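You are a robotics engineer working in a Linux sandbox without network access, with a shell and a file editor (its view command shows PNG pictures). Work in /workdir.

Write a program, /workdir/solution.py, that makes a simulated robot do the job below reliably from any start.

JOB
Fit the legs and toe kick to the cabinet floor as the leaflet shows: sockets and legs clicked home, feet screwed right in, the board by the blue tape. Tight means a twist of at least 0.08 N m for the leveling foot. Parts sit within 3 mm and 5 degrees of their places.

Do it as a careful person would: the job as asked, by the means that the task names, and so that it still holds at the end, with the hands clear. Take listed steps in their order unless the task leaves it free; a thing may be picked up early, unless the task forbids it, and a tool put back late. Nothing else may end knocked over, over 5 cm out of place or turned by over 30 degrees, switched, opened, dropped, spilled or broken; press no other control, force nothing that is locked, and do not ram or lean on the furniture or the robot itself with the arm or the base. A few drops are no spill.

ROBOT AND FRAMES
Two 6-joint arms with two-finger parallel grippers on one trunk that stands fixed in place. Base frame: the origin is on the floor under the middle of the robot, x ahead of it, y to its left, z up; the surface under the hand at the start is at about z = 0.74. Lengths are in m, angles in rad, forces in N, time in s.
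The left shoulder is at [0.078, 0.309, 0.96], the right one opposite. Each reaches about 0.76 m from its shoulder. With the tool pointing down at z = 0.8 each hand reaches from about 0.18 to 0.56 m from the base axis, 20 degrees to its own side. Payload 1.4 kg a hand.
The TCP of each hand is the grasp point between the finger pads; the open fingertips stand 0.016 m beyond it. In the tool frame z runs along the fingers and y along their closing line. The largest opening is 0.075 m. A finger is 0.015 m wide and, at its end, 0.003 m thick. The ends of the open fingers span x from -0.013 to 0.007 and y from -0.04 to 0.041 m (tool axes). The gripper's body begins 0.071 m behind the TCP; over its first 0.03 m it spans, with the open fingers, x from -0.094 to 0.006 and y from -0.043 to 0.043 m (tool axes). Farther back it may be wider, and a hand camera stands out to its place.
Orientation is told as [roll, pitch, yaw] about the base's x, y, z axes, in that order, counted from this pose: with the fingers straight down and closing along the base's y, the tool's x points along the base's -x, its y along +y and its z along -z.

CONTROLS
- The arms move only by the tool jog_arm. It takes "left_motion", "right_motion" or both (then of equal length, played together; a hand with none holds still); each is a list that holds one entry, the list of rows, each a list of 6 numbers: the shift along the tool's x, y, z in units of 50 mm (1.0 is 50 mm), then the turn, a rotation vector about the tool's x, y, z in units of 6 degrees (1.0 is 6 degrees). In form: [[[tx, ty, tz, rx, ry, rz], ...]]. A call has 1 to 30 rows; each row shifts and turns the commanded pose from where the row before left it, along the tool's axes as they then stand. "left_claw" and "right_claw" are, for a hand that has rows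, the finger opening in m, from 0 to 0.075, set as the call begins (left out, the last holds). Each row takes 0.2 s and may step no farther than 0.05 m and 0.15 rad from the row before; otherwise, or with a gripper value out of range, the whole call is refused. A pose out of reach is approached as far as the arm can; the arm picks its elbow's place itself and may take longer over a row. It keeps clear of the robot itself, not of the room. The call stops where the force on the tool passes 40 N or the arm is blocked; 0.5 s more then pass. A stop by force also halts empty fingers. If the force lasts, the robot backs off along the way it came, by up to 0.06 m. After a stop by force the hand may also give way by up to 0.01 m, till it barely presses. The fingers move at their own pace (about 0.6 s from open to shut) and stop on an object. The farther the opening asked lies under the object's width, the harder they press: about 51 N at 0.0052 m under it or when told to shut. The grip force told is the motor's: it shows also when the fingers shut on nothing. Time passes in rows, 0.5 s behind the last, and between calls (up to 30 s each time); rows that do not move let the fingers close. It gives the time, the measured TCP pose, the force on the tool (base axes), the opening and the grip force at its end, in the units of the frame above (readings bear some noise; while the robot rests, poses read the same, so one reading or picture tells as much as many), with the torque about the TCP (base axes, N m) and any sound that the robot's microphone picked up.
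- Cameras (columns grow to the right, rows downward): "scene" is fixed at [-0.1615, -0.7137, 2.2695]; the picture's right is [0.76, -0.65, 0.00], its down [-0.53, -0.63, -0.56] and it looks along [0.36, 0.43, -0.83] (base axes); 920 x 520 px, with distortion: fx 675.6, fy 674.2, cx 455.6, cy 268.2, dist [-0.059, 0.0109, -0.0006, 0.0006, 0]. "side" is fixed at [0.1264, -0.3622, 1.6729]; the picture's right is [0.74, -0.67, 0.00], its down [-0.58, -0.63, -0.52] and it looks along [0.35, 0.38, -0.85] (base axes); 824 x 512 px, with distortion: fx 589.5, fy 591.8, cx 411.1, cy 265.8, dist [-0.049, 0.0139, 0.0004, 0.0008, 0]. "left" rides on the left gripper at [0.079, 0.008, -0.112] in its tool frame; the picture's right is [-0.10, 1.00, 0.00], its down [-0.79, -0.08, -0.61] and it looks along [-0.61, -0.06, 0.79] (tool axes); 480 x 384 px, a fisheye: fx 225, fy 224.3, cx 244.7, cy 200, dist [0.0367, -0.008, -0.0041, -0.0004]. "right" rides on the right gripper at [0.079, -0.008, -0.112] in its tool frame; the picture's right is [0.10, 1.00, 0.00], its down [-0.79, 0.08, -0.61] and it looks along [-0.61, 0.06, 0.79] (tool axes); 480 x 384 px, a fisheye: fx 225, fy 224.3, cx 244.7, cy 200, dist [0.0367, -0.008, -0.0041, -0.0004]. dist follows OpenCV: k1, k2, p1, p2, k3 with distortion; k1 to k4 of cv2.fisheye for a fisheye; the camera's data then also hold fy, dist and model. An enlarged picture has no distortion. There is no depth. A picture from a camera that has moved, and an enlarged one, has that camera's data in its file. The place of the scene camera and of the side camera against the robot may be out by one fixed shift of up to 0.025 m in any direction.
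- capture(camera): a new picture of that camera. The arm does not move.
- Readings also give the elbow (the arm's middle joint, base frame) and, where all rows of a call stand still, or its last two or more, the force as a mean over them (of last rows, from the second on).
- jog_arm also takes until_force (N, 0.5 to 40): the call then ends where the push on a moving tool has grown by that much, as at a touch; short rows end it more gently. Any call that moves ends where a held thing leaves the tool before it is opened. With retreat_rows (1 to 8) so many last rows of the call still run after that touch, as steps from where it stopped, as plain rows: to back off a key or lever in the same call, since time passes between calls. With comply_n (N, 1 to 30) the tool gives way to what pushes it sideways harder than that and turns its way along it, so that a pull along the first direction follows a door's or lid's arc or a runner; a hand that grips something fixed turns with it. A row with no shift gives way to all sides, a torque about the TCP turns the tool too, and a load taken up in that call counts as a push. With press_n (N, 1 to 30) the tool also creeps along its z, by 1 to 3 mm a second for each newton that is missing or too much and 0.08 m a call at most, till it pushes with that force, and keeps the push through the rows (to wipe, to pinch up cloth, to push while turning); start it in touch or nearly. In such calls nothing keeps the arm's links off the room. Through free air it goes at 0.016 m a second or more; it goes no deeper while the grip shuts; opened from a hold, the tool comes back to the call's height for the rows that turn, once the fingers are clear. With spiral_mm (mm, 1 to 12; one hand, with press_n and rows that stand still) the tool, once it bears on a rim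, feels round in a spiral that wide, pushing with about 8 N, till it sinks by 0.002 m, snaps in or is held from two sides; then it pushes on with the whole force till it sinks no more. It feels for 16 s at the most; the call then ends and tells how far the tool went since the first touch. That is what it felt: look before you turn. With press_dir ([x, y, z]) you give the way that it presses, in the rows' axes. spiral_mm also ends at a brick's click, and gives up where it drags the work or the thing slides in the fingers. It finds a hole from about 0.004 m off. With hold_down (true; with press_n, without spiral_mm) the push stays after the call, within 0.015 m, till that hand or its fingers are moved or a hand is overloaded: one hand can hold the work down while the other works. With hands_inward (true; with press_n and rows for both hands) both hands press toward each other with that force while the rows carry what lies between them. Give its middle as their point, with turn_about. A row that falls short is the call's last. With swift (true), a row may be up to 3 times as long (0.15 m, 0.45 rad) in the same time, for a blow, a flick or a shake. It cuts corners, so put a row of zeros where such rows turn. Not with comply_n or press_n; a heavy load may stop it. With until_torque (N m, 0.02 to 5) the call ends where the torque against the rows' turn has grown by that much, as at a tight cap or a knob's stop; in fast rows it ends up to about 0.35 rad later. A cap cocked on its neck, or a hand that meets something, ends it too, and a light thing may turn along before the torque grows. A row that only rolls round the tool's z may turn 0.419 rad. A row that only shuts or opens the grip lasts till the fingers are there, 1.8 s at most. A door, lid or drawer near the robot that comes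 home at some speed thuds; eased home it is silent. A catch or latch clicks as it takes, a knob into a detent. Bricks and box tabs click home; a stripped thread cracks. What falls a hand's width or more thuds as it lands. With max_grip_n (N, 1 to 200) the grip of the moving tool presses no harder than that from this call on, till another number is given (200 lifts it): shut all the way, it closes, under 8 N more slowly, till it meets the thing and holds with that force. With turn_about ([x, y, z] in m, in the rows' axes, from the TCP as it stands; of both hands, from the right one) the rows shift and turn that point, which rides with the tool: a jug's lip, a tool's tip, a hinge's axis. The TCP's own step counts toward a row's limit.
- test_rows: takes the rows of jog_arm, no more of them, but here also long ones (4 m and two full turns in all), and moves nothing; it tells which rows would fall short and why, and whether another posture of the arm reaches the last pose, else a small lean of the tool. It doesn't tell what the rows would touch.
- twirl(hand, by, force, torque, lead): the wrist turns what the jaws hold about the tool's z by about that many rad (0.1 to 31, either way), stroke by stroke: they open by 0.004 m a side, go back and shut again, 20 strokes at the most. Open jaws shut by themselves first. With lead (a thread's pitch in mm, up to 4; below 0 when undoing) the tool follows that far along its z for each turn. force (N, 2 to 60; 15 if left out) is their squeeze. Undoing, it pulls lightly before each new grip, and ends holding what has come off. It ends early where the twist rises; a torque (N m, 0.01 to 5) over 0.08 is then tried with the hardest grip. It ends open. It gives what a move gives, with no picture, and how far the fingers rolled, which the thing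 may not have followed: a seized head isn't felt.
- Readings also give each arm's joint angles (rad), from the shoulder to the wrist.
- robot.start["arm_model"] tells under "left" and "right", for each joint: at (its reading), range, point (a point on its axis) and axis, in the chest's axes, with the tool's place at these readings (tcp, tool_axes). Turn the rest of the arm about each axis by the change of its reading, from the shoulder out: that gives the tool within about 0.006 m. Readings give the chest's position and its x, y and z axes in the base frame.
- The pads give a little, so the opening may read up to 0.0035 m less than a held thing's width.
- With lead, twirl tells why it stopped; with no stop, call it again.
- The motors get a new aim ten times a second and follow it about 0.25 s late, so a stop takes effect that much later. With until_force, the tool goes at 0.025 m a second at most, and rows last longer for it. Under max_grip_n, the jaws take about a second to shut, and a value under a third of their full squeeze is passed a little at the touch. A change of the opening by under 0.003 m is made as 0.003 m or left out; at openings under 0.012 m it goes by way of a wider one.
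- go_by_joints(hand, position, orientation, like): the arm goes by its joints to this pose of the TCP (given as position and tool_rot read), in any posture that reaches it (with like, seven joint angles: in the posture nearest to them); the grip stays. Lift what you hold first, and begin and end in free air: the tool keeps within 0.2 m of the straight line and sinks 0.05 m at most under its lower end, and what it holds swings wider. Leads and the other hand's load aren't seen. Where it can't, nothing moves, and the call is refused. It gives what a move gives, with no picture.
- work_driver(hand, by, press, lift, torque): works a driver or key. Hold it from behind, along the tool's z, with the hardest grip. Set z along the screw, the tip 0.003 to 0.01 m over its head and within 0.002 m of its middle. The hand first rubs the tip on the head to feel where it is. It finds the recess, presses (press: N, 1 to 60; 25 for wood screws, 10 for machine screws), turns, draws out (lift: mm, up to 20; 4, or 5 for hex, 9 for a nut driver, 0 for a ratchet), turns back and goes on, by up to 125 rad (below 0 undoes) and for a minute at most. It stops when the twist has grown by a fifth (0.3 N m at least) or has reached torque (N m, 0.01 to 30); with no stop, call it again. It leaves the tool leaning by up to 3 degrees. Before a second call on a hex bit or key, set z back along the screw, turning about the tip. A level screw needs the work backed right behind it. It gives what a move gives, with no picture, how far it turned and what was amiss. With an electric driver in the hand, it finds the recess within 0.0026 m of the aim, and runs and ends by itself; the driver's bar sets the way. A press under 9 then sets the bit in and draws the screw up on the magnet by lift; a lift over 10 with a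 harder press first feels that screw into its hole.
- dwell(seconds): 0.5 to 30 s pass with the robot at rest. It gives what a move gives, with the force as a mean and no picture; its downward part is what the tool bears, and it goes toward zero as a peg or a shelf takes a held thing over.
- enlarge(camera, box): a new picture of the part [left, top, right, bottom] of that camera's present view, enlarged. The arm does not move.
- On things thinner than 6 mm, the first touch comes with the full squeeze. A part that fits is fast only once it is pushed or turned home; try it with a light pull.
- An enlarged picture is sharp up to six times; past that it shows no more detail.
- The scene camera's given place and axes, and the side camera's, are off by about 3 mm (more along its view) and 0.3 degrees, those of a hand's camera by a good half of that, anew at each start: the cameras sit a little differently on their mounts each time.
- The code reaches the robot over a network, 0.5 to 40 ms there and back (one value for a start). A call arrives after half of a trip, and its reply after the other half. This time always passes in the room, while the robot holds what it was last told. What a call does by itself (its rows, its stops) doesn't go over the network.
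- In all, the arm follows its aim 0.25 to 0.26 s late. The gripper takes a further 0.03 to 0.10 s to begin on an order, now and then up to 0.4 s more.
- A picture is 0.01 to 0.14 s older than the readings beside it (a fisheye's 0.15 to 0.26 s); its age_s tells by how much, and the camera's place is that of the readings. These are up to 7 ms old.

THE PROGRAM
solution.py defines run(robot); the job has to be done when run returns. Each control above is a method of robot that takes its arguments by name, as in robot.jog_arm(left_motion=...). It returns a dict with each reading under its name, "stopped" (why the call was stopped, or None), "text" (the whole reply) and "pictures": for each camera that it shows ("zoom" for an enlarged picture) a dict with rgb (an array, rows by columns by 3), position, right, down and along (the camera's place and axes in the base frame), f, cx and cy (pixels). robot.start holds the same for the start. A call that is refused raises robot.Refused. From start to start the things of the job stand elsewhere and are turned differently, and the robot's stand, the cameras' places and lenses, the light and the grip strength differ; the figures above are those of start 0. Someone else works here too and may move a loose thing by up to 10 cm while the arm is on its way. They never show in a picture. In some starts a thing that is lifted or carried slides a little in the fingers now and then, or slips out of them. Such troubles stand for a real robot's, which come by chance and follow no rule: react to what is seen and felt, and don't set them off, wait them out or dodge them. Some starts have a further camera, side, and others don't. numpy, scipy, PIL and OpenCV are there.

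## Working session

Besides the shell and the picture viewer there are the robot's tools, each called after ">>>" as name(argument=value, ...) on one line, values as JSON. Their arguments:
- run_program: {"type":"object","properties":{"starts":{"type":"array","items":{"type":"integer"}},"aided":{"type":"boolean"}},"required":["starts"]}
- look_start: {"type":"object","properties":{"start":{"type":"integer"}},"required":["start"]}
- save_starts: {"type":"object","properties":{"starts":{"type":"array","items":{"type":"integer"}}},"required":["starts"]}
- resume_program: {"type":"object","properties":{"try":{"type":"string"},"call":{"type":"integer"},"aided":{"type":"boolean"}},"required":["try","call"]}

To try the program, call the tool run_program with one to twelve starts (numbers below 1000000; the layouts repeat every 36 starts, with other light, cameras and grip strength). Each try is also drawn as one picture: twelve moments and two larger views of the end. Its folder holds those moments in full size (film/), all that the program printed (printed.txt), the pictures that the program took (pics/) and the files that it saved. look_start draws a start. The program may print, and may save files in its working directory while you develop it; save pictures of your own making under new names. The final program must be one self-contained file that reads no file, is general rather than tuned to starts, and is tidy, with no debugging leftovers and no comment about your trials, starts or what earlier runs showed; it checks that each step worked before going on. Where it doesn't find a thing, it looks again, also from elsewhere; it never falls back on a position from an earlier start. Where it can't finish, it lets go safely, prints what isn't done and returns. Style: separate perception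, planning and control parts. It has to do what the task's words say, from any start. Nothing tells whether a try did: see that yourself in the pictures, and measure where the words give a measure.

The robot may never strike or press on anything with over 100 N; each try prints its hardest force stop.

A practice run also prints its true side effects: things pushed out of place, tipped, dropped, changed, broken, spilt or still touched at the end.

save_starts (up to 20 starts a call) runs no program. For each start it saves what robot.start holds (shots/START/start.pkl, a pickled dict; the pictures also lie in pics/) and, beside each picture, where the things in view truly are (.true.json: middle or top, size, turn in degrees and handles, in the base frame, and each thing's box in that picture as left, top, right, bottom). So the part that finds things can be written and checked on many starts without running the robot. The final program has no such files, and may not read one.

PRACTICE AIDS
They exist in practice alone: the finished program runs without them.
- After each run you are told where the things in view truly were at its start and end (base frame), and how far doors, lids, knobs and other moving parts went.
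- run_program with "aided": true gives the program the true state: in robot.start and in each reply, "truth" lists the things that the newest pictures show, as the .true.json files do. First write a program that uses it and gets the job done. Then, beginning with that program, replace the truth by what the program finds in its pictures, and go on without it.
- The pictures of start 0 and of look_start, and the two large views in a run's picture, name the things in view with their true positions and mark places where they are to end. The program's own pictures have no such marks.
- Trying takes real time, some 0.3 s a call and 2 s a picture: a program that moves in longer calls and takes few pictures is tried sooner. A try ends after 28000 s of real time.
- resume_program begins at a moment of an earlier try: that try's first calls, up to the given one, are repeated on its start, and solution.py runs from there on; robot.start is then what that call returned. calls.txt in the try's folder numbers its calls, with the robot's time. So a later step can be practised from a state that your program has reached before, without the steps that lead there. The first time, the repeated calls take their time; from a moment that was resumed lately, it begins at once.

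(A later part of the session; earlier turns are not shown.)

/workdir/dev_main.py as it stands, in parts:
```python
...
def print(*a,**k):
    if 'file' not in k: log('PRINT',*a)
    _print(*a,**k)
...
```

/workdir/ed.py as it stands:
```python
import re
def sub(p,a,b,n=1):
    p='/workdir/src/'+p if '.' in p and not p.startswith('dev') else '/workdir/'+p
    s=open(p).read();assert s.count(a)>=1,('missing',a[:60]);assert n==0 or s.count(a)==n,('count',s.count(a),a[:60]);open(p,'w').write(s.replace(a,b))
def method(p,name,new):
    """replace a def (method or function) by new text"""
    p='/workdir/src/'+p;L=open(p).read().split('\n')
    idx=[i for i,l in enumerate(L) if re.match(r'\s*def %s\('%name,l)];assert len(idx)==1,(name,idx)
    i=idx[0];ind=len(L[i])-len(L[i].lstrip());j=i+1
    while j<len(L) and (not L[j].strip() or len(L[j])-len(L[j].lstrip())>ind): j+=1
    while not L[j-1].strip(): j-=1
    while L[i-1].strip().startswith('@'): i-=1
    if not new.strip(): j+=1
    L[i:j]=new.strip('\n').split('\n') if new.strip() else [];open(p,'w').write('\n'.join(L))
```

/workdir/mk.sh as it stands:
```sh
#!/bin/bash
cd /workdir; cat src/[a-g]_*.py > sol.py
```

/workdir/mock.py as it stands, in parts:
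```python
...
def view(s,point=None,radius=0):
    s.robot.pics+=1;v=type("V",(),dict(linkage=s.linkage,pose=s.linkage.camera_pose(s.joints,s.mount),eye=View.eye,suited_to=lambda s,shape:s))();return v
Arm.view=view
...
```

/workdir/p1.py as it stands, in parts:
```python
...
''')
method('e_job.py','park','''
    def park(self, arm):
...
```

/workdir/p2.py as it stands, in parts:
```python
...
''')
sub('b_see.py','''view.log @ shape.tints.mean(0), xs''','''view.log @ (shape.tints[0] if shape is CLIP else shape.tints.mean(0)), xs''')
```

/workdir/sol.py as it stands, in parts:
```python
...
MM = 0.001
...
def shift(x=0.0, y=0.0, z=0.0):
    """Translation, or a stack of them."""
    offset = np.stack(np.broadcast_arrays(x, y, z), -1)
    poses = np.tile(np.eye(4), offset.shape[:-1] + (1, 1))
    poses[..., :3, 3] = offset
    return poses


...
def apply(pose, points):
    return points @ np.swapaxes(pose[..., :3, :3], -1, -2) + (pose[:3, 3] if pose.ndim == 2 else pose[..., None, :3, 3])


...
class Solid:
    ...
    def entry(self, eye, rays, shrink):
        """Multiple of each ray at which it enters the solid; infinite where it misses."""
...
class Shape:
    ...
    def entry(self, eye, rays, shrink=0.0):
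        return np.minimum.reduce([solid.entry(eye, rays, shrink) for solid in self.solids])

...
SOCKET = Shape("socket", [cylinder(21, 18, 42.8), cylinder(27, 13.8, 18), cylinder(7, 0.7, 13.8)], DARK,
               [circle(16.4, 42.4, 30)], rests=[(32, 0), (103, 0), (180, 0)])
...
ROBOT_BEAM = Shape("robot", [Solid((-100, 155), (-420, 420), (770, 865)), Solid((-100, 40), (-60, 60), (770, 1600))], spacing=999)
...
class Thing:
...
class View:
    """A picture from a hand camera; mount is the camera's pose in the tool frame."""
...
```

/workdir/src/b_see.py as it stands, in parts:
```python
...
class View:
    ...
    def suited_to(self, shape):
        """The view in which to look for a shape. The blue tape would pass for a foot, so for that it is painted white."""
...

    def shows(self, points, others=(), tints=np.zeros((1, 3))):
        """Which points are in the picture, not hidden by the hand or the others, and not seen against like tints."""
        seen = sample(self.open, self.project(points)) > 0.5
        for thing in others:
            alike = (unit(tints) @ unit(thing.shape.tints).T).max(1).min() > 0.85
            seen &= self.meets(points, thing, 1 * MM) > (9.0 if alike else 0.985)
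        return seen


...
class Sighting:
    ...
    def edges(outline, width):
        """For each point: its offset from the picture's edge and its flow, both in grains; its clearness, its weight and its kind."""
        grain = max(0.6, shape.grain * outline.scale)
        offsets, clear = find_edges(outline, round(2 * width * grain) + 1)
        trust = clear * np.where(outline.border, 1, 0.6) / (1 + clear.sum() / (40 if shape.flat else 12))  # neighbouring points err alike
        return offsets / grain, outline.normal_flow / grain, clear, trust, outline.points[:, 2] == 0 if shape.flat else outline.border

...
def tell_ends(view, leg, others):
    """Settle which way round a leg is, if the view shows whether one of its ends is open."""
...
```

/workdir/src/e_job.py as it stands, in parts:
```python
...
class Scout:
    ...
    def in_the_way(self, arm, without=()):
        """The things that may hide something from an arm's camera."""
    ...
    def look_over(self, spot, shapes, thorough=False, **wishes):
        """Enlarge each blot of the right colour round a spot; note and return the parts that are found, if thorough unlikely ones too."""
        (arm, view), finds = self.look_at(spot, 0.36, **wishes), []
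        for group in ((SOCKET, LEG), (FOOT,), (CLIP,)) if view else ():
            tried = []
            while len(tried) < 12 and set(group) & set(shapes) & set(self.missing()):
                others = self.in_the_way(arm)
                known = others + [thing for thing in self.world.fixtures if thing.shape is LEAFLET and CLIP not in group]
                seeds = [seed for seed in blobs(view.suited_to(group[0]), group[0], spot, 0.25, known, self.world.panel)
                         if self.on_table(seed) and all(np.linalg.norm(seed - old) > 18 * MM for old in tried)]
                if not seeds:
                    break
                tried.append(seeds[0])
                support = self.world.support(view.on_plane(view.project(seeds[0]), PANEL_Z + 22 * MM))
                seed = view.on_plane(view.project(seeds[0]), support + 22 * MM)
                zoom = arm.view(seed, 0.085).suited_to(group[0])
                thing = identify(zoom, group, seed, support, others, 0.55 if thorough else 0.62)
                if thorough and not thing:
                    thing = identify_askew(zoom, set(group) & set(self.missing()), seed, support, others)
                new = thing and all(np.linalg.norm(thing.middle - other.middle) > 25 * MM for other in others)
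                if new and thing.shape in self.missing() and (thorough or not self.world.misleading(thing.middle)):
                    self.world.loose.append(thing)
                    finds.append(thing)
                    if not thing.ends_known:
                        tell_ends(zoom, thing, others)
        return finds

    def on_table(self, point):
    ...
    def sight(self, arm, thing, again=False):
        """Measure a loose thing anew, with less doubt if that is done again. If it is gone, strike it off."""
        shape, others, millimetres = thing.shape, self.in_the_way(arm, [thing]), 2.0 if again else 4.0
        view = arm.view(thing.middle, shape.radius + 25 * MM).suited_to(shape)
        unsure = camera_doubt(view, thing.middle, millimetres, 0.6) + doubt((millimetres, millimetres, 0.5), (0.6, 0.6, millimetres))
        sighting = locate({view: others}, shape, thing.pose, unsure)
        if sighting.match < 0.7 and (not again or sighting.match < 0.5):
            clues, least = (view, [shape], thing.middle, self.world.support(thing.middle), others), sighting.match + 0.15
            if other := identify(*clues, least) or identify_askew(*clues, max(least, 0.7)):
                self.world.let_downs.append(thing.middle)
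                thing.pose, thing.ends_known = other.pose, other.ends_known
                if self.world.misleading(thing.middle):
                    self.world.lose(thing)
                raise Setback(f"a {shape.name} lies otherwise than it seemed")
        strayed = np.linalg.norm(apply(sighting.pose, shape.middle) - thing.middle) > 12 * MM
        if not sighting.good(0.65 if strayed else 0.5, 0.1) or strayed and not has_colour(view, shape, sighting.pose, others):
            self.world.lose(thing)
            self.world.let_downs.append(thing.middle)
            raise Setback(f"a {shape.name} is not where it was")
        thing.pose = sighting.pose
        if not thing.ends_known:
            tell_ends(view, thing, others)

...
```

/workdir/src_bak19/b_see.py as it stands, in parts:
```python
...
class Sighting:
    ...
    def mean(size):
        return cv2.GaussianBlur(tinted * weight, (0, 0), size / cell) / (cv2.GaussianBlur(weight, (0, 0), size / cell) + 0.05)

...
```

```bash
cd /workdir; python - <<'E'
from ed import sub
sub('b_see.py','''    def shows(self, points, others=(), tints=np.zeros((1, 3))):''','''    def blocked_by_robot(self, thing):
        """Whether the robot's own beam hides most of a thing."""
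        return (ROBOT_BEAM.entry(self.eye, apply(thing.pose, thing.shape.edges[:, :3]) - self.eye) < 1).mean() > 0.6

    def shows(self, points, others=(), tints=np.zeros((1, 3))):''')
sub('e_job.py','''        """Measure a loose thing anew, with less doubt if that is done again. If it is gone, strike it off."""
        shape, others, millimetres = thing.shape, self.in_the_way(arm, [thing]), 2.0 if again else 4.0
        view = arm.view(thing.middle, shape.radius + 25 * MM).suited_to(shape)
''','''        """Measure a loose thing anew, with less doubt if that is done again; returns whether the camera has it in sight.

        If it is gone, strike it off.
        """
        shape, others, millimetres = thing.shape, self.in_the_way(arm, [thing]), 2.0 if again else 4.0
        view = arm.view(thing.middle, shape.radius + 25 * MM).suited_to(shape)
        if view.blocked_by_robot(thing):
            return False
''')
sub('e_job.py','''        if not thing.ends_known:
            tell_ends(view, thing, others)
''','''        if not thing.ends_known:
            tell_ends(view, thing, others)
        return True
''')
E
grep -n "def look_at" -A22 src/e_job.py; grep -n "def viewpoints\|def view_costs\|def viewing" -A32 src/c_plan.py | head -80; sed -n 190,210p src/c_plan.py; cat runs/066*start242/printed.txt | head -30; ls runs | tail -14
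```

```text
36:    def look_at(self, point, distance, arms=None, alone=True, **wishes):
37-        """Bring the best placed free hand's camera to bear on a point; returns the arm and its view, or None twice."""
38-        choices = [(*self.planner.viewpoint(arm, point, distance, alone=alone, **wishes), arm) for arm in arms or self.arms if not arm.load]
39-        _, joints, arm = min(choices, key=lambda choice: choice[0])
40-        if joints is None:
41-            return None, None
42-        self.go(arm, joints, WIDEST, alone, exact=False)
43-        return arm, arm.view()
44-
45-    def post_watcher(self, arm, point, distance, slant, hiders=(), across=False):
46-        """Have the other hand's camera look along the panel, or across it, at a point where this arm works; returns that other arm."""
47-        watcher = next(other for other in self.arms if other is not arm)
48-        outward, (along, sight) = point - watcher.linkage.base, self.world.panel.pose[:3, :2].T
49-        sight = sight if across else along * np.sign(along @ (arm.linkage.base - watcher.linkage.base))
50-        hiders = [*hiders, *arm.body()] + [thing for thing in self.world.things() if thing.shape in (BOARD, LEAFLET, FOOT)]
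51-        bearing = np.clip(wrap(np.arctan2(sight[1], sight[0]) - np.arctan2(outward[1], outward[0])), -60 * DEG, 60 * DEG)
52-        if not self.look_at(point, distance, [watcher], False, bearing=bearing, slant=slant, hiders=hiders)[1]:
53-            raise Setback(f"the {watcher.side} hand finds no place from which to watch")
54-        return watcher
55-
56-    def on_panel(self, x, y, z=0.0):
57-        return apply(self.world.panel.pose, np.array([x, y, z]))
58-
        joints = arm.linkage.read_joints(tools)
        gives = Linkage.MOTOR_GIVE * arm.linkage.torques(joints, -28 * UP, place_of(inverse(tools) @ home))
        lacking = (np.abs(gives) - arm.linkage.room(joints, gives))[..., 3:].max(-1) + 0.01
        return 60 * np.maximum(lacking, 0) + np.maximum(4 * MM - own_gaps(arm.linkage, joints + gives, 40 * MM), 0) / (3 * MM)

    def grasp_costs(self, arm, thing, pose, rise, tight=False):
        """Cost of each hold and spin on the thing, were it at the pose."""
        grasps = GRASPS[thing.shape]
        costs = np.full(grasps.poses.shape[:2], np.inf)
        for width in np.unique(grasps.widths):
            rows = grasps.widths == width
            tools = pose @ grasps.poses[rows]
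            costs[rows] = (self.roomy_costs(arm, tools, width, rise, [thing])[0] if tight else
                           self.pose_costs(arm, tools, opening_for(width), rise, [thing]))
        middle = apply(pose, thing.shape.middle)
        sights = place_of(pose @ grasps.poses @ shift(*CAMERA)).reshape(-1, 3) - middle
        return costs + 15 * (ROBOT_BEAM.entry(middle, sights, -15 * MM) < 1).reshape(costs.shape)

    def stages(self, thing, lying=False):
        """Free poses on the panel in which a part can be set down."""
        shape, poses = thing.shape, []
Setback: a socket is not where it was.
Setback: a socket is not where it was.
Setback: a socket is not where it was.
Setback: a socket is not where it was.
Setback: a socket is not where it was.
Setback: a socket is not where it was.
Setback: a socket is not where it was.
Setback: a socket is not where it was.
Setback: a socket is not where it was.
Setback: a socket is not where it was.
Not done: the socket at the left plain hole.
Not done: the clip at the right tape-side hole.
Not done: the clip at the left tape-side hole.
Not done: the leg at the right tape-side hole.
Not done: the leg at the left tape-side hole.
Not done: the leg at the right plain hole.
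Not done: the leg at the left plain hole.
Not done: the foot at the right tape-side hole.
Not done: the foot at the left tape-side hole.
Not done: the foot at the right plain hole.
Not done: the foot at the left plain hole.
Not done: the board.
065_start238
065_start239
066_start240
066_start241
066_start242
066_start243
066_start244
066_start245
066_start246
066_start247
066_start248
066_start249
066_start250
066_start251
```

```bash
cd /workdir; python - <<'E'
from ed import sub
sub('e_job.py','''        """Measure a loose thing anew, with less doubt if that is done again; returns whether the camera has it in sight.

        If it is gone, strike it off.
        """
''','''        """Measure a loose thing anew unless the robot hides it, with less doubt if that is done again. If it is gone, strike it off."""
''')
sub('e_job.py','''        if view.blocked_by_robot(thing):
            return False
''','''        if view.blocked_by_robot(thing):
            return
''')
sub('e_job.py','''            tell_ends(view, thing, others)
        return True
''','''            tell_ends(view, thing, others)
''')
E
sed -i 's/suited_to=lambda s,shape:s))/suited_to=lambda s,shape:s,blocked_by_robot=lambda s,t:False))/' mock.py
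./mk.sh; awk 'length>140' sol.py; diff sol.py solution.py; python - <<'E'
import sol, numpy as np
from sol import *
class V: 
    eye=np.array([0.05,0.37,0.85])
t=Thing(SOCKET,shift(0.188,0.37,0.74))
print(View.blocked_by_robot(V,t)); V.eye=np.array([0.2,0.37,0.95]); print(View.blocked_by_robot(V,t))
E
cp sol.py solution.py; cp -r src src_bak21; grep -c . runs/066_start242/calls.txt; grep -n "enlarge\|capture" runs/066_start242/calls.txt | wc -l
```

```text
591,594d590
<     def blocked_by_robot(self, thing):
<         """Whether the robot's own beam hides most of a thing."""
<         return (ROBOT_BEAM.entry(self.eye, apply(thing.pose, thing.shape.edges[:, :3]) - self.eye) < 1).mean() > 0.6
< 
2114c2110
<         """Measure a loose thing anew unless the robot hides it, with less doubt if that is done again. If it is gone, strike it off."""
---
>         """Measure a loose thing anew, with less doubt if that is done again. If it is gone, strike it off."""
2117,2118d2112
<         if view.blocked_by_robot(thing):
<             return
True
False
750
462
```

>>> run_program(starts=[278,252,253,254,255,256,257,258,259,260,261,262])

```text
start 278: the program ran to its end; ended at 1860 s after 1210 calls; force stops 0; side effects: none; picture: runs/067_start278/film.png
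truly, at the start (base frame, m): cabinet floor middle [0.339, 0.066, 0.749], turned -93.0 degrees; toe kick clip middle [0.281, -0.304, 0.755], turned -171.0 degrees; toe kick clip middle [0.492, -0.345, 0.755], turned 162.0 degrees; toe kick board middle [0.518, 0.07, 0.784], turned -90.0 degrees; leg socket middle [0.188, 0.37, 0.761], turned 2.0 degrees; cabinet leg middle [0.214, 0.44, 0.756], turned 6.0 degrees; leveling foot middle [0.222, -0.198, 0.759], turned -90.0 degrees; leg socket middle [0.308, 0.338, 0.763], turned -90.0 degrees; cabinet leg middle [0.305, 0.407, 0.756], turned 14.0 degrees; leveling foot middle [0.307, -0.198, 0.759], turned -90.0 degrees; leg socket middle [0.393, 0.338, 0.763], turned -90.0 degrees; cabinet leg middle [0.361, 0.417, 0.756], turned 101.0 degrees; leveling foot middle [0.392, -0.198, 0.759], turned -90.0 degrees; leg socket middle [0.478, 0.338, 0.763], turned -90.0 degrees; cabinet leg middle [0.547, 0.421, 0.756], turned 134.0 degrees; leveling foot middle [0.383, -0.37, 0.759], turned 166.0 degrees
truly, at the end (base frame, m): cabinet floor middle [0.337, 0.067, 0.749], turned -94.0 degrees; toe kick clip middle [0.417, -0.093, 0.778], turned -93.0 degrees; toe kick clip middle [0.437, 0.216, 0.778], turned -93.0 degrees; toe kick board middle [0.454, 0.059, 0.811], turned -94.0 degrees; leg socket middle [0.269, 0.227, 0.767], turned 120.0 degrees; cabinet leg middle [0.425, 0.217, 0.803], turned -174.0 degrees; leveling foot middle [0.425, 0.217, 0.838], turned -180.0 degrees; leg socket middle [0.425, 0.217, 0.767], turned -160.0 degrees; cabinet leg middle [0.249, -0.082, 0.803], turned -85.0 degrees; leveling foot middle [0.269, 0.227, 0.838], turned 105.0 degrees; leg socket middle [0.249, -0.082, 0.767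], turned 35.0 degrees; cabinet leg middle [0.269, 0.227, 0.803], turned -45.0 degrees; leveling foot middle [0.249, -0.082, 0.838], turned 110.0 degrees; leg socket middle [0.405, -0.093, 0.767], turned -148.0 degrees; cabinet leg middle [0.405, -0.093, 0.803], turned 147.0 degrees; leveling foot middle [0.405, -0.093, 0.838], turned -148.0 degrees
Setback: the socket in the hand can't be made out.
Done: the sockets, clips, legs, feet and the board are fitted.

start 252: the program ran to its end; ended at 2142 s after 1407 calls; force stops 0; side effects: none; picture: runs/067_start252/film.png
truly, at the start (base frame, m): cabinet floor middle [0.462, 0.115, 0.749], turned -92.0 degrees; toe kick clip middle [0.339, -0.234, 0.755], turned -5.0 degrees; toe kick clip middle [0.486, -0.354, 0.755], turned -69.0 degrees; toe kick board middle [0.667, 0.138, 0.784], turned -90.0 degrees; leg socket middle [0.335, 0.395, 0.762], turned -5.0 degrees; cabinet leg middle [0.333, 0.48, 0.756], turned -140.0 degrees; leveling foot middle [0.372, -0.148, 0.759], turned -90.0 degrees; leg socket middle [0.423, 0.428, 0.762], turned -38.0 degrees; cabinet leg middle [0.468, 0.498, 0.756], turned -87.0 degrees; leveling foot middle [0.449, -0.243, 0.759], turned -54.0 degrees; leg socket middle [0.543, 0.388, 0.763], turned -90.0 degrees; cabinet leg middle [0.533, 0.456, 0.78], turned -89.0 degrees; leveling foot middle [0.754, -0.201, 0.759], turned 2.0 degrees; leg socket middle [0.628, 0.388, 0.763], turned -90.0 degrees; cabinet leg middle [0.673, 0.517, 0.756], turned 126.0 degrees; leveling foot middle [0.597, -0.247, 0.759], turned -173.0 degrees
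truly, at the end (base frame, m): cabinet floor middle [0.444, 0.116, 0.749], turned -91.0 degrees; toe kick clip middle [0.538, 0.269, 0.778], turned -91.0 degrees; toe kick clip middle [0.531, -0.041, 0.778], turned -90.0 degrees; toe kick board middle [0.561, 0.113, 0.811], turned -91.0 degrees; leg socket middle [0.526, 0.269, 0.767], turned 52.0 degrees; cabinet leg middle [0.363, -0.037, 0.803], turned 44.0 degrees; leveling foot middle [0.526, 0.269, 0.838], turned -60.0 degrees; leg socket middle [0.519, -0.041, 0.767], turned -112.0 degrees; cabinet leg middle [0.526, 0.269, 0.803], turned -157.0 degrees; leveling foot middle [0.519, -0.041, 0.838], turned -39.0 degrees; leg socket middle [0.363, -0.037, 0.767], turned 59.0 degrees; cabinet leg middle [0.519, -0.041, 0.803], turned -143.0 degrees; leveling foot middle [0.37, 0.273, 0.838], turned -96.0 degrees; leg socket middle [0.37, 0.273, 0.767], turned 84.0 degrees; cabinet leg middle [0.37, 0.273, 0.803], turned 102.0 degrees; leveling foot middle [0.363, -0.037, 0.838], turned 31.0 degrees
Setback: the foot would not go into its place.
Done: the sockets, clips, legs, feet and the board are fitted.

start 253: the program ran to its end; ended at 1915 s after 1245 calls; force stops 0; side effects: none; picture: runs/067_start253/film.png
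truly, at the start (base frame, m): cabinet floor middle [0.369, 0.237, 0.749], turned -89.0 degrees; toe kick clip middle [0.267, -0.13, 0.755], turned 165.0 degrees; toe kick clip middle [0.398, -0.156, 0.755], turned -74.0 degrees; toe kick board middle [0.568, 0.22, 0.784], turned -90.0 degrees; leg socket middle [0.273, 0.488, 0.763], turned -90.0 degrees; cabinet leg middle [0.241, 0.551, 0.756], turned -175.0 degrees; leveling foot middle [0.301, -0.224, 0.759], turned -151.0 degrees; leg socket middle [0.358, 0.488, 0.763], turned -90.0 degrees; cabinet leg middle [0.337, 0.586, 0.756], turned 44.0 degrees; leveling foot middle [0.357, -0.048, 0.759], turned -90.0 degrees; leg socket middle [0.443, 0.488, 0.763], turned -90.0 degrees; cabinet leg middle [0.468, 0.577, 0.756], turned 71.0 degrees; leveling foot middle [0.553, -0.149, 0.759], turned 47.0 degrees; leg socket middle [0.528, 0.488, 0.763], turned -90.0 degrees; cabinet leg middle [0.541, 0.564, 0.756], turned 70.0 degrees; leveling foot middle [0.577, -0.04, 0.759], turned 72.0 degrees
truly, at the end (base frame, m): cabinet floor middle [0.361, 0.237, 0.749], turned -89.0 degrees; toe kick clip middle [0.453, 0.083, 0.778], turned -89.0 degrees; toe kick clip middle [0.45, 0.393, 0.778], turned -89.0 degrees; toe kick board middle [0.478, 0.238, 0.811], turned -89.0 degrees; leg socket middle [0.285, 0.081, 0.767], turned 25.0 degrees; cabinet leg middle [0.441, 0.083, 0.803], turned 174.0 degrees; leveling foot middle [0.437, 0.393, 0.838], turned -71.0 degrees; leg socket middle [0.437, 0.393, 0.767], turned -86.0 degrees; cabinet leg middle [0.437, 0.393, 0.803], turned 177.0 degrees; leveling foot middle [0.441, 0.083, 0.838], turned -96.0 degrees; leg socket middle [0.441, 0.083, 0.767], turned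 -97.0 degrees; cabinet leg middle [0.285, 0.081, 0.803], turned -71.0 degrees; leveling foot middle [0.285, 0.081, 0.838], turned -146.0 degrees; leg socket middle [0.281, 0.391, 0.767], turned -39.0 degrees; cabinet leg middle [0.281, 0.391, 0.803], turned 45.0 degrees; leveling foot middle [0.281, 0.391, 0.838], turned -72.0 degrees
Done: the sockets, clips, legs, feet and the board are fitted.

start 254: the program ran to its end; ended at 1865 s after 1219 calls; force stops 0; side effects: none; picture: runs/067_start254/film.png
truly, at the start (base frame, m): cabinet floor middle [0.366, 0.084, 0.749], turned -88.0 degrees; toe kick clip middle [0.372, -0.318, 0.755], turned 117.0 degrees; toe kick clip middle [0.483, -0.379, 0.755], turned 157.0 degrees; toe kick board middle [0.568, 0.07, 0.784], turned -90.0 degrees; leg socket middle [0.273, 0.338, 0.763], turned -90.0 degrees; cabinet leg middle [0.214, 0.429, 0.756], turned 1.0 degrees; leveling foot middle [0.272, -0.198, 0.759], turned -90.0 degrees; leg socket middle [0.358, 0.338, 0.763], turned -90.0 degrees; cabinet leg middle [0.312, 0.421, 0.756], turned 147.0 degrees; leveling foot middle [0.259, -0.276, 0.759], turned -47.0 degrees; leg socket middle [0.443, 0.338, 0.763], turned -90.0 degrees; cabinet leg middle [0.403, 0.443, 0.756], turned 104.0 degrees; leveling foot middle [0.45, -0.234, 0.759], turned -4.0 degrees; leg socket middle [0.525, 0.383, 0.761], turned 20.0 degrees; cabinet leg middle [0.601, 0.454, 0.756], turned -143.0 degrees; leveling foot middle [0.556, -0.236, 0.759], turned -127.0 degrees
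truly, at the end (base frame, m): cabinet floor middle [0.366, 0.084, 0.749], turned -88.0 degrees; toe kick clip middle [0.45, 0.243, 0.778], turned -88.0 degrees; toe kick clip middle [0.462, -0.068, 0.778], turned -87.0 degrees; toe kick board middle [0.483, 0.089, 0.811], turned -88.0 degrees; leg socket middle [0.438, 0.242, 0.767], turned -112.0 degrees; cabinet leg middle [0.282, 0.236, 0.803], turned -89.0 degrees; leveling foot middle [0.438, 0.242, 0.838], turned -43.0 degrees; leg socket middle [0.282, 0.236, 0.767], turned 61.0 degrees; cabinet leg middle [0.294, -0.074, 0.803], turned -158.0 degrees; leveling foot middle [0.45, -0.068, 0.838], turned -95.0 degrees; leg socket middle [0.294, -0.074, 0.767], turned 30.0 degrees; cabinet leg middle [0.45, -0.068, 0.803], turned 158.0 degrees; leveling foot middle [0.294, -0.074, 0.838], turned 117.0 degrees; leg socket middle [0.45, -0.068, 0.767], turned -113.0 degrees; cabinet leg middle [0.438, 0.242, 0.803], turned 86.0 degrees; leveling foot middle [0.282, 0.236, 0.838], turned 135.0 degrees
Setback: the left arm did not get through (stopped in row 8 (left hand): the held thing left the tool; the commanded pose is now the measured one).
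Done: the sockets, clips, legs, feet and the board are fitted.

start 255: the program ran to its end; ended at 2228 s after 1435 calls; force stops 0; side effects: none; picture: runs/067_start255/film.png
truly, at the start (base frame, m): cabinet floor middle [0.383, 0.055, 0.749], turned -87.0 degrees; toe kick clip middle [0.271, -0.418, 0.755], turned -102.0 degrees; toe kick clip middle [0.543, -0.375, 0.755], turned 107.0 degrees; toe kick board middle [0.568, 0.07, 0.784], turned -90.0 degrees; leg socket middle [0.272, 0.338, 0.763], turned -90.0 degrees; cabinet leg middle [0.26, 0.465, 0.756], turned 109.0 degrees; leveling foot middle [0.406, -0.282, 0.759], turned 16.0 degrees; leg socket middle [0.358, 0.338, 0.763], turned -90.0 degrees; cabinet leg middle [0.334, 0.46, 0.756], turned 107.0 degrees; leveling foot middle [0.232, -0.288, 0.759], turned 132.0 degrees; leg socket middle [0.443, 0.338, 0.763], turned -90.0 degrees; cabinet leg middle [0.446, 0.453, 0.756], turned 4.0 degrees; leveling foot middle [0.424, -0.418, 0.759], turned 27.0 degrees; leg socket middle [0.528, 0.338, 0.763], turned -90.0 degrees; cabinet leg middle [0.652, 0.464, 0.756], turned 12.0 degrees; leveling foot middle [0.588, -0.247, 0.759], turned -113.0 degrees
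truly, at the end (base frame, m): cabinet floor middle [0.378, 0.056, 0.749], turned -85.0 degrees; toe kick clip middle [0.481, -0.091, 0.778], turned -85.0 degrees; toe kick clip middle [0.456, 0.218, 0.778], turned -82.0 degrees; toe kick board middle [0.496, 0.065, 0.811], turned -85.0 degrees; leg socket middle [0.443, 0.216, 0.767], turned -112.0 degrees; cabinet leg middle [0.443, 0.216, 0.803], turned 153.0 degrees; leveling foot middle [0.469, -0.092, 0.838], turned 40.0 degrees; leg socket middle [0.313, -0.106, 0.767], turned -57.0 degrees; cabinet leg middle [0.469, -0.092, 0.803], turned 158.0 degrees; leveling foot middle [0.313, -0.106, 0.838], turned -84.0 degrees; leg socket middle [0.287, 0.203, 0.767], turned 52.0 degrees; cabinet leg middle [0.313, -0.106, 0.803], turned -89.0 degrees; leveling foot middle [0.444, 0.216, 0.838], turned 88.0 degrees; leg socket middle [0.469, -0.092, 0.767], turned -145.0 degrees; cabinet leg middle [0.287, 0.203, 0.803], turned 109.0 degrees; leveling foot middle [0.287, 0.203, 0.838], turned 112.0 degrees
Setback: a leg lies otherwise than it seemed.
Setback: a leg is not where it was.
Done: the sockets, clips, legs, feet and the board are fitted.

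start 256: the program ran to its end; ended at 1927 s after 1213 calls; force stops 0; side effects: none; picture: runs/067_start256/film.png
truly, at the start (base frame, m): cabinet floor middle [0.377, 0.174, 0.749], turned -96.0 degrees; toe kick clip middle [0.302, -0.287, 0.755], turned -22.0 degrees; toe kick clip middle [0.597, -0.203, 0.755], turned -37.0 degrees; toe kick board middle [0.568, 0.17, 0.784], turned -90.0 degrees; leg socket middle [0.273, 0.438, 0.763], turned -90.0 degrees; cabinet leg middle [0.248, 0.501, 0.756], turned -113.0 degrees; leveling foot middle [0.243, -0.152, 0.759], turned -4.0 degrees; leg socket middle [0.358, 0.438, 0.763], turned -90.0 degrees; cabinet leg middle [0.326, 0.537, 0.756], turned 137.0 degrees; leveling foot middle [0.338, -0.188, 0.759], turned 3.0 degrees; leg socket middle [0.443, 0.438, 0.763], turned -90.0 degrees; cabinet leg middle [0.451, 0.53, 0.756], turned 82.0 degrees; leveling foot middle [0.447, -0.251, 0.759], turned -88.0 degrees; leg socket middle [0.528, 0.438, 0.763], turned -90.0 degrees; cabinet leg middle [0.647, 0.459, 0.78], turned -79.0 degrees; leveling foot middle [0.606, -0.095, 0.759], turned -96.0 degrees
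truly, at the end (base frame, m): cabinet floor middle [0.374, 0.175, 0.749], turned -96.0 degrees; toe kick clip middle [0.448, 0.012, 0.778], turned -95.0 degrees; toe kick clip middle [0.479, 0.32, 0.778], turned -95.0 degrees; toe kick board middle [0.49, 0.163, 0.811], turned -96.0 degrees; leg socket middle [0.281, 0.028, 0.767], turned 21.0 degrees; cabinet leg middle [0.281, 0.028, 0.803], turned -151.0 degrees; leveling foot middle [0.467, 0.321, 0.838], turned 50.0 degrees; leg socket middle [0.467, 0.321, 0.767], turned -103.0 degrees; cabinet leg middle [0.467, 0.321, 0.803], turned 151.0 degrees; leveling foot middle [0.436, 0.013, 0.838], turned 20.0 degrees; leg socket middle [0.436, 0.013, 0.767], turned -144.0 degrees; cabinet leg middle [0.312, 0.336, 0.803], turned 30.0 degrees; leveling foot middle [0.281, 0.028, 0.838], turned 124.0 degrees; leg socket middle [0.312, 0.337, 0.767], turned 66.0 degrees; cabinet leg middle [0.436, 0.013, 0.803], turned -135.0 degrees; leveling foot middle [0.312, 0.336, 0.838], turned 133.0 degrees
Done: the sockets, clips, legs, feet and the board are fitted.

start 257: the program ran to its end; ended at 2271 s after 1424 calls; force stops 0; side effects: none; picture: runs/067_start257/film.png
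truly, at the start (base frame, m): cabinet floor middle [0.465, 0.119, 0.749], turned -90.0 degrees; toe kick clip middle [0.606, -0.342, 0.755], turned -116.0 degrees; toe kick clip middle [0.698, -0.238, 0.755], turned 0.0 degrees; toe kick board middle [0.668, 0.12, 0.784], turned -90.0 degrees; leg socket middle [0.373, 0.388, 0.763], turned -90.0 degrees; cabinet leg middle [0.344, 0.498, 0.756], turned -155.0 degrees; leveling foot middle [0.368, -0.237, 0.759], turned -132.0 degrees; leg socket middle [0.458, 0.388, 0.763], turned -90.0 degrees; cabinet leg middle [0.426, 0.469, 0.756], turned 37.0 degrees; leveling foot middle [0.457, -0.148, 0.759], turned -90.0 degrees; leg socket middle [0.543, 0.388, 0.763], turned -90.0 degrees; cabinet leg middle [0.514, 0.489, 0.756], turned 7.0 degrees; leveling foot middle [0.495, -0.22, 0.759], turned -11.0 degrees; leg socket middle [0.628, 0.388, 0.763], turned -90.0 degrees; cabinet leg middle [0.617, 0.482, 0.756], turned 159.0 degrees; leveling foot middle [0.746, -0.122, 0.759], turned -82.0 degrees
truly, at the end (base frame, m): cabinet floor middle [0.451, 0.119, 0.749], turned -90.0 degrees; toe kick clip middle [0.542, -0.036, 0.778], turned -90.0 degrees; toe kick clip middle [0.541, 0.274, 0.778], turned -90.0 degrees; toe kick board middle [0.568, 0.119, 0.811], turned -90.0 degrees; leg socket middle [0.373, -0.036, 0.767], turned 4.0 degrees; cabinet leg middle [0.529, -0.035, 0.803], turned -123.0 degrees; leveling foot middle [0.529, 0.275, 0.838], turned -92.0 degrees; leg socket middle [0.529, 0.275, 0.767], turned -154.0 degrees; cabinet leg middle [0.373, -0.036, 0.803], turned -8.0 degrees; leveling foot middle [0.529, -0.035, 0.838], turned -76.0 degrees; leg socket middle [0.529, -0.035, 0.766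], turned -144.0 degrees; cabinet leg middle [0.372, 0.274, 0.803], turned 25.0 degrees; leveling foot middle [0.373, -0.036, 0.838], turned 176.0 degrees; leg socket middle [0.372, 0.274, 0.767], turned 68.0 degrees; cabinet leg middle [0.529, 0.275, 0.803], turned -84.0 degrees; leveling foot middle [0.372, 0.274, 0.838], turned -122.0 degrees
Setback: the left arm did not get through (stopped in row 6 (left hand): the held thing left the tool; the commanded pose is now the measured one).
Done: the sockets, clips, legs, feet and the board are fitted.

start 258: the program ran to its end; ended at 2499 s after 1508 calls; force stops 0; side effects: none; picture: runs/067_start258/film.png
truly, at the start (base frame, m): cabinet floor middle [0.335, 0.173, 0.749], turned -87.0 degrees; toe kick clip middle [0.323, -0.191, 0.755], turned -93.0 degrees; toe kick clip middle [0.427, -0.274, 0.755], turned 26.0 degrees; toe kick board middle [0.518, 0.17, 0.784], turned -90.0 degrees; leg socket middle [0.223, 0.438, 0.763], turned -90.0 degrees; cabinet leg middle [0.201, 0.578, 0.756], turned -41.0 degrees; leveling foot middle [0.187, -0.132, 0.759], turned -32.0 degrees; leg socket middle [0.308, 0.438, 0.763], turned -90.0 degrees; cabinet leg middle [0.305, 0.586, 0.756], turned -180.0 degrees; leveling foot middle [0.297, -0.304, 0.759], turned 153.0 degrees; leg socket middle [0.393, 0.438, 0.763], turned -90.0 degrees; cabinet leg middle [0.355, 0.518, 0.756], turned -107.0 degrees; leveling foot middle [0.427, -0.18, 0.759], turned 147.0 degrees; leg socket middle [0.5, 0.485, 0.762], turned -173.0 degrees; cabinet leg middle [0.492, 0.556, 0.756], turned 177.0 degrees; leveling foot middle [0.52, -0.206, 0.759], turned -6.0 degrees
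truly, at the end (base frame, m): cabinet floor middle [0.333, 0.176, 0.749], turned -87.0 degrees; toe kick clip middle [0.431, 0.026, 0.778], turned -85.0 degrees; toe kick clip middle [0.417, 0.335, 0.778], turned -86.0 degrees; toe kick board middle [0.452, 0.182, 0.81], turned -87.0 degrees; leg socket middle [0.404, 0.335, 0.767], turned -86.0 degrees; cabinet leg middle [0.42, 0.025, 0.804], turned 157.0 degrees; leveling foot middle [0.247, 0.326, 0.838], turned -84.0 degrees; leg socket middle [0.263, 0.017, 0.767], turned 1.0 degrees; cabinet leg middle [0.263, 0.017, 0.803], turned -98.0 degrees; leveling foot middle [0.263, 0.017, 0.838], turned 12.0 degrees; leg socket middle [0.419, 0.025, 0.767], turned -162.0 degrees; cabinet leg middle [0.405, 0.335, 0.804], turned 94.0 degrees; leveling foot middle [0.42, 0.025, 0.839], turned 170.0 degrees; leg socket middle [0.247, 0.327, 0.767], turned 31.0 degrees; cabinet leg middle [0.247, 0.327, 0.803], turned 68.0 degrees; leveling foot middle [0.405, 0.335, 0.839], turned 65.0 degrees
Setback: a socket is not where it was.
Setback: the board in the hand can't be made out.
Setback: the board leans in its clips.
Setback: the board leans in its clips.
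Done: the sockets, clips, legs, feet and the board are fitted.

start 259: the program ran to its end; ended at 1183 s after 977 calls; force stops 0; side effects: none; picture: runs/067_start259/film.png
truly, at the start (base frame, m): cabinet floor middle [0.379, 0.379, 0.749], turned -44.0 degrees; toe kick clip middle [0.576, 0.111, 0.755], turned 66.0 degrees; toe kick clip middle [0.765, 0.227, 0.755], turned 27.0 degrees; toe kick board middle [0.506, 0.563, 0.784], turned -39.0 degrees; leg socket middle [0.095, 0.502, 0.763], turned -45.0 degrees; cabinet leg middle [-0.008, 0.547, 0.756], turned 7.0 degrees; leveling foot middle [0.51, 0.047, 0.759], turned -8.0 degrees; leg socket middle [0.155, 0.563, 0.763], turned -45.0 degrees; cabinet leg middle [0.065, 0.614, 0.756], turned -97.0 degrees; leveling foot middle [0.689, 0.084, 0.759], turned -14.0 degrees; leg socket middle [0.215, 0.623, 0.763], turned -45.0 degrees; cabinet leg middle [0.127, 0.66, 0.756], turned 29.0 degrees; leveling foot middle [0.594, 0.244, 0.759], turned -45.0 degrees; leg socket middle [0.275, 0.683, 0.763], turned -45.0 degrees; cabinet leg middle [0.222, 0.736, 0.756], turned 73.0 degrees; leveling foot middle [0.625, 0.01, 0.759], turned 39.0 degrees
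truly, at the end (base frame, m): cabinet floor middle [0.379, 0.379, 0.749], turned -44.0 degrees; toe kick clip middle [0.553, 0.335, 0.779], turned -42.0 degrees; toe kick clip middle [0.331, 0.553, 0.778], turned -41.0 degrees; toe kick board middle [0.506, 0.563, 0.784], turned -39.0 degrees; leg socket middle [0.214, 0.432, 0.767], turned -62.0 degrees; cabinet leg middle [-0.008, 0.547, 0.756], turned 7.0 degrees; leveling foot middle [0.51, 0.047, 0.759], turned -8.0 degrees; leg socket middle [0.437, 0.216, 0.769], turned -114.0 degrees; cabinet leg middle [0.439, 0.217, 0.805], turned -69.0 degrees; leveling foot middle [0.689, 0.084, 0.759], turned -14.0 degrees; leg socket middle [0.545, 0.327, 0.767], turned 1.0 degrees; cabinet leg middle [0.546, 0.326, 0.804], turned 143.0 degrees; leveling foot middle [0.594, 0.244, 0.759], turned -45.0 degrees; leg socket middle [0.323, 0.544, 0.767], turned -74.0 degrees; cabinet leg middle [0.322, 0.544, 0.803], turned -94.0 degrees; leveling foot middle [0.625, 0.01, 0.759], turned 39.0 degrees
Setback: a clip is not where it was.
Setback: a leg is not where it was.
Setback: the left arm did not get through (stopped in row 30 (left hand): the arm was blocked (arm near the robot's body); the commanded pose is now the measured one).
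Setback: something is in the fingers' way to the leg.
Setback: no leg is at hand.
Setback: no leg is at hand.
Setback: no leg is at hand.
Setback: no leg is at hand.
Setback: no leg is at hand.
Setback: no leg is at hand.
Setback: no leg is at hand.
Setback: no leg is at hand.
Setback: no leg is at hand.
Setback: no leg is at hand.
Not done: the leg at the left plain hole.
Not done: the foot at the right tape-side hole.
Not done: the foot at the right plain hole.
Not done: the foot at the left tape-side hole.
Not done: the foot at the left plain hole.
Not done: the board.

start 260: the program ran to its end; ended at 2163 s after 1391 calls; force stops 0; side effects: none; picture: runs/067_start260/film.png
truly, at the start (base frame, m): cabinet floor middle [0.425, 0.168, 0.749], turned -97.0 degrees; toe kick clip middle [0.392, -0.262, 0.755], turned -126.0 degrees; toe kick clip middle [0.559, -0.307, 0.755], turned 81.0 degrees; toe kick board middle [0.618, 0.17, 0.784], turned -90.0 degrees; leg socket middle [0.323, 0.438, 0.763], turned -90.0 degrees; cabinet leg middle [0.305, 0.574, 0.756], turned 128.0 degrees; leveling foot middle [0.293, -0.222, 0.759], turned -36.0 degrees; leg socket middle [0.408, 0.438, 0.763], turned -90.0 degrees; cabinet leg middle [0.426, 0.518, 0.756], turned -166.0 degrees; leveling foot middle [0.407, -0.098, 0.759], turned -90.0 degrees; leg socket middle [0.493, 0.438, 0.763], turned -90.0 degrees; cabinet leg middle [0.558, 0.57, 0.756], turned -161.0 degrees; leveling foot middle [0.322, -0.099, 0.759], turned 82.0 degrees; leg socket middle [0.578, 0.438, 0.763], turned -90.0 degrees; cabinet leg middle [0.625, 0.5, 0.78], turned -103.0 degrees; leveling foot middle [0.614, -0.119, 0.759], turned 150.0 degrees
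truly, at the end (base frame, m): cabinet floor middle [0.415, 0.168, 0.749], turned -96.0 degrees; toe kick clip middle [0.49, 0.005, 0.778], turned -96.0 degrees; toe kick clip middle [0.521, 0.314, 0.778], turned -95.0 degrees; toe kick board middle [0.531, 0.158, 0.811], turned -96.0 degrees; leg socket middle [0.508, 0.315, 0.767], turned -32.0 degrees; cabinet leg middle [0.508, 0.315, 0.803], turned 159.0 degrees; leveling foot middle [0.322, 0.022, 0.838], turned 160.0 degrees; leg socket middle [0.478, 0.006, 0.767], turned -143.0 degrees; cabinet leg middle [0.353, 0.33, 0.803], turned -78.0 degrees; leveling foot middle [0.478, 0.006, 0.838], turned -84.0 degrees; leg socket middle [0.322, 0.022, 0.767], turned 72.0 degrees; cabinet leg middle [0.322, 0.022, 0.803], turned 73.0 degrees; leveling foot middle [0.508, 0.315, 0.838], turned 72.0 degrees; leg socket middle [0.353, 0.33, 0.767], turned 64.0 degrees; cabinet leg middle [0.478, 0.006, 0.803], turned -165.0 degrees; leveling foot middle [0.353, 0.33, 0.838], turned 31.0 degrees
Setback: the leg did not come up with the hand.
Setback: the cabinet floor is not where it was.
Done: the sockets, clips, legs, feet and the board are fitted.

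start 261: the program ran to its end; ended at 2030 s after 1356 calls; force stops 1, the hardest at 42 N; side effects: none; picture: runs/067_start261/film.png
truly, at the start (base frame, m): cabinet floor middle [0.376, 0.076, 0.749], turned -93.0 degrees; toe kick clip middle [0.373, -0.322, 0.755], turned 87.0 degrees; toe kick clip middle [0.256, -0.306, 0.755], turned -62.0 degrees; toe kick board middle [0.568, 0.07, 0.784], turned -90.0 degrees; leg socket middle [0.273, 0.338, 0.763], turned -90.0 degrees; cabinet leg middle [0.254, 0.443, 0.756], turned 82.0 degrees; leveling foot middle [0.272, -0.198, 0.759], turned -90.0 degrees; leg socket middle [0.358, 0.338, 0.763], turned -90.0 degrees; cabinet leg middle [0.379, 0.443, 0.756], turned 55.0 degrees; leveling foot middle [0.562, -0.292, 0.759], turned -177.0 degrees; leg socket middle [0.443, 0.338, 0.763], turned -90.0 degrees; cabinet leg middle [0.464, 0.454, 0.756], turned -116.0 degrees; leveling foot middle [0.452, -0.245, 0.759], turned 72.0 degrees; leg socket middle [0.528, 0.378, 0.761], turned 180.0 degrees; cabinet leg middle [0.627, 0.447, 0.756], turned -103.0 degrees; leveling foot middle [0.628, -0.162, 0.759], turned -109.0 degrees
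truly, at the end (base frame, m): cabinet floor middle [0.372, 0.076, 0.749], turned -91.0 degrees; toe kick clip middle [0.466, 0.229, 0.778], turned -92.0 degrees; toe kick clip middle [0.458, -0.081, 0.778], turned -91.0 degrees; toe kick board middle [0.488, 0.072, 0.811], turned -91.0 degrees; leg socket middle [0.29, -0.077, 0.767], turned 1.0 degrees; cabinet leg middle [0.446, -0.081, 0.803], turned 156.0 degrees; leveling foot middle [0.454, 0.229, 0.838], turned -39.0 degrees; leg socket middle [0.446, -0.081, 0.767], turned -142.0 degrees; cabinet leg middle [0.454, 0.229, 0.803], turned 136.0 degrees; leveling foot middle [0.29, -0.077, 0.838], turned -73.0 degrees; leg socket middle [0.453, 0.229, 0.767], turned -103.0 degrees; cabinet leg middle [0.29, -0.077, 0.803], turned 9.0 degrees; leveling foot middle [0.446, -0.081, 0.838], turned 32.0 degrees; leg socket middle [0.298, 0.233, 0.767], turned -120.0 degrees; cabinet leg middle [0.298, 0.233, 0.803], turned -94.0 degrees; leveling foot middle [0.298, 0.233, 0.838], turned 60.0 degrees
Setback: the leg did not go right home.
Setback: the leg did not go right home.
Setback: a foot is not where it was.
Done: the sockets, clips, legs, feet and the board are fitted.

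start 262: the program ran to its end; ended at 2101 s after 1296 calls; force stops 0; side effects: none; picture: runs/067_start262/film.png
truly, at the start (base frame, m): cabinet floor middle [0.479, 0.01, 0.749], turned -94.0 degrees; toe kick clip middle [0.37, -0.42, 0.755], turned 125.0 degrees; toe kick clip middle [0.63, -0.323, 0.755], turned -83.0 degrees; toe kick board middle [0.668, 0.02, 0.784], turned -90.0 degrees; leg socket middle [0.373, 0.288, 0.763], turned -90.0 degrees; cabinet leg middle [0.385, 0.361, 0.756], turned -176.0 degrees; leveling foot middle [0.495, -0.326, 0.759], turned -34.0 degrees; leg socket middle [0.458, 0.288, 0.763], turned -90.0 degrees; cabinet leg middle [0.463, 0.35, 0.78], turned -84.0 degrees; leveling foot middle [0.457, -0.248, 0.759], turned -90.0 degrees; leg socket middle [0.543, 0.288, 0.763], turned -90.0 degrees; cabinet leg middle [0.549, 0.392, 0.756], turned -39.0 degrees; leveling foot middle [0.727, -0.411, 0.759], turned 170.0 degrees; leg socket middle [0.628, 0.288, 0.763], turned -90.0 degrees; cabinet leg middle [0.648, 0.373, 0.78], turned -96.0 degrees; leveling foot middle [0.471, -0.42, 0.759], turned 48.0 degrees
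truly, at the end (base frame, m): cabinet floor middle [0.445, 0.011, 0.749], turned -94.0 degrees; toe kick clip middle [0.524, -0.15, 0.778], turned -94.0 degrees; toe kick clip middle [0.545, 0.16, 0.778], turned -93.0 degrees; toe kick board middle [0.561, 0.005, 0.811], turned -94.0 degrees; leg socket middle [0.533, 0.16, 0.767], turned -14.0 degrees; cabinet leg middle [0.378, 0.171, 0.803], turned -124.0 degrees; leveling foot middle [0.378, 0.171, 0.838], turned -175.0 degrees; leg socket middle [0.378, 0.171, 0.767], turned 98.0 degrees; cabinet leg middle [0.533, 0.16, 0.803], turned -109.0 degrees; leveling foot middle [0.533, 0.16, 0.838], turned -53.0 degrees; leg socket middle [0.512, -0.149, 0.766], turned -137.0 degrees; cabinet leg middle [0.356, -0.138, 0.803], turned -79.0 degrees; leveling foot middle [0.356, -0.138, 0.838], turned 6.0 degrees; leg socket middle [0.356, -0.138, 0.767], turned 12.0 degrees; cabinet leg middle [0.512, -0.149, 0.803], turned -140.0 degrees; leveling foot middle [0.512, -0.149, 0.838], turned 65.0 degrees
Setback: the right arm did not get through (stopped in row 6 (right hand): the held thing left the tool; the commanded pose is now the measured one).
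Done: the sockets, clips, legs, feet and the board are fitted.
```

```bash
cd /workdir; ls runs/067_start258 runs/067_start258/film | head -40; grep -n "BOARD" src/a_base.py | head -20; sed -n 313,350p src/a_base.py
```

```text
runs/067_start258:
calls.txt
film
film.png
pics
printed.txt
solution.py

runs/067_start258/film:
00_0s.png
01_60s.png
02_112s.png
03_231s.png
04_373s.png
05_572s.png
06_801s.png
07_992s.png
08_1230s.png
09_1682s.png
10_2072s.png
11_2499s.png
250:BOARD = Shape("board", [Solid((-205, 205), (-6, 6), (0, 88))], (6, -9.6, 3.6), spacing=6, grain=0.7, marks=[
259:HOME_HEIGHT = {SOCKET: -13 * MM, CLIP: 5 * MM, LEG: 5 * MM, FOOT: 61 * MM, BOARD: 9 * MM}
260:DEPTH = {SOCKET: 13 * MM, CLIP: 25 * MM, LEG: 25 * MM, FOOT: 24 * MM, BOARD: 27 * MM}
261:PLACES = {SOCKET: list(HOLES), CLIP: CLIP_HOLES, LEG: list(HOLES), FOOT: list(HOLES), BOARD: [None]}  # in the leaflet's order
264:TIPS = {BOARD: np.array([(-0.155, 0, 0), (0.155, 0, 0)])}  # the points that go in first, where that is not the origin
            yield
        finally:
            self.ground = ground

    def lose(self, thing):
        """Strike a thing off, to be looked for again."""
        self.loose = [other for other in self.loose if other is not thing]
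        self.last_seen = thing.middle

    def misleading(self, spot):
        """Whether something at a spot has more than once been taken for a part."""
        return sum(np.linalg.norm(spot - other) < 25 * MM for other in self.let_downs) > 1

    def unfit(self, shape, hole):
        """Note that a part is not home, though it should still be at its place."""
        self.loose.append(self.fitted.pop((shape, hole)))

    def at_hand(self, shape):
        return [thing for thing in self.loose if thing.shape is shape]

    def missing(self, shape):
        """How many parts of a shape are not accounted for."""
        return len(PLACES[shape]) - sum(thing.shape is shape for thing in self.things())

    def home(self, shape, hole):
        """The pose in which a part is to end."""
        x, y = np.array(HOLES[hole]) * MM if hole else (0.0, HOLES[CLIP_HOLES[0]][1] * MM + CHANNEL)
        return self.panel.pose @ shift(x, y, HOME_HEIGHT[shape])

    def move_panel(self, pose):
        for thing in self.fitted.values():
            thing.pose = pose @ inverse(self.panel.pose) @ thing.pose
        self.panel.pose = pose

    def support(self, spot):
        """Height of the surface under a spot."""
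        local = apply(inverse(level(self.panel.pose, PANEL_Z)), np.r_[spot[:2], PANEL_Z])
        return PANEL_Z if PANEL.distance(local) < 1e-6 else TABLE_Z
```

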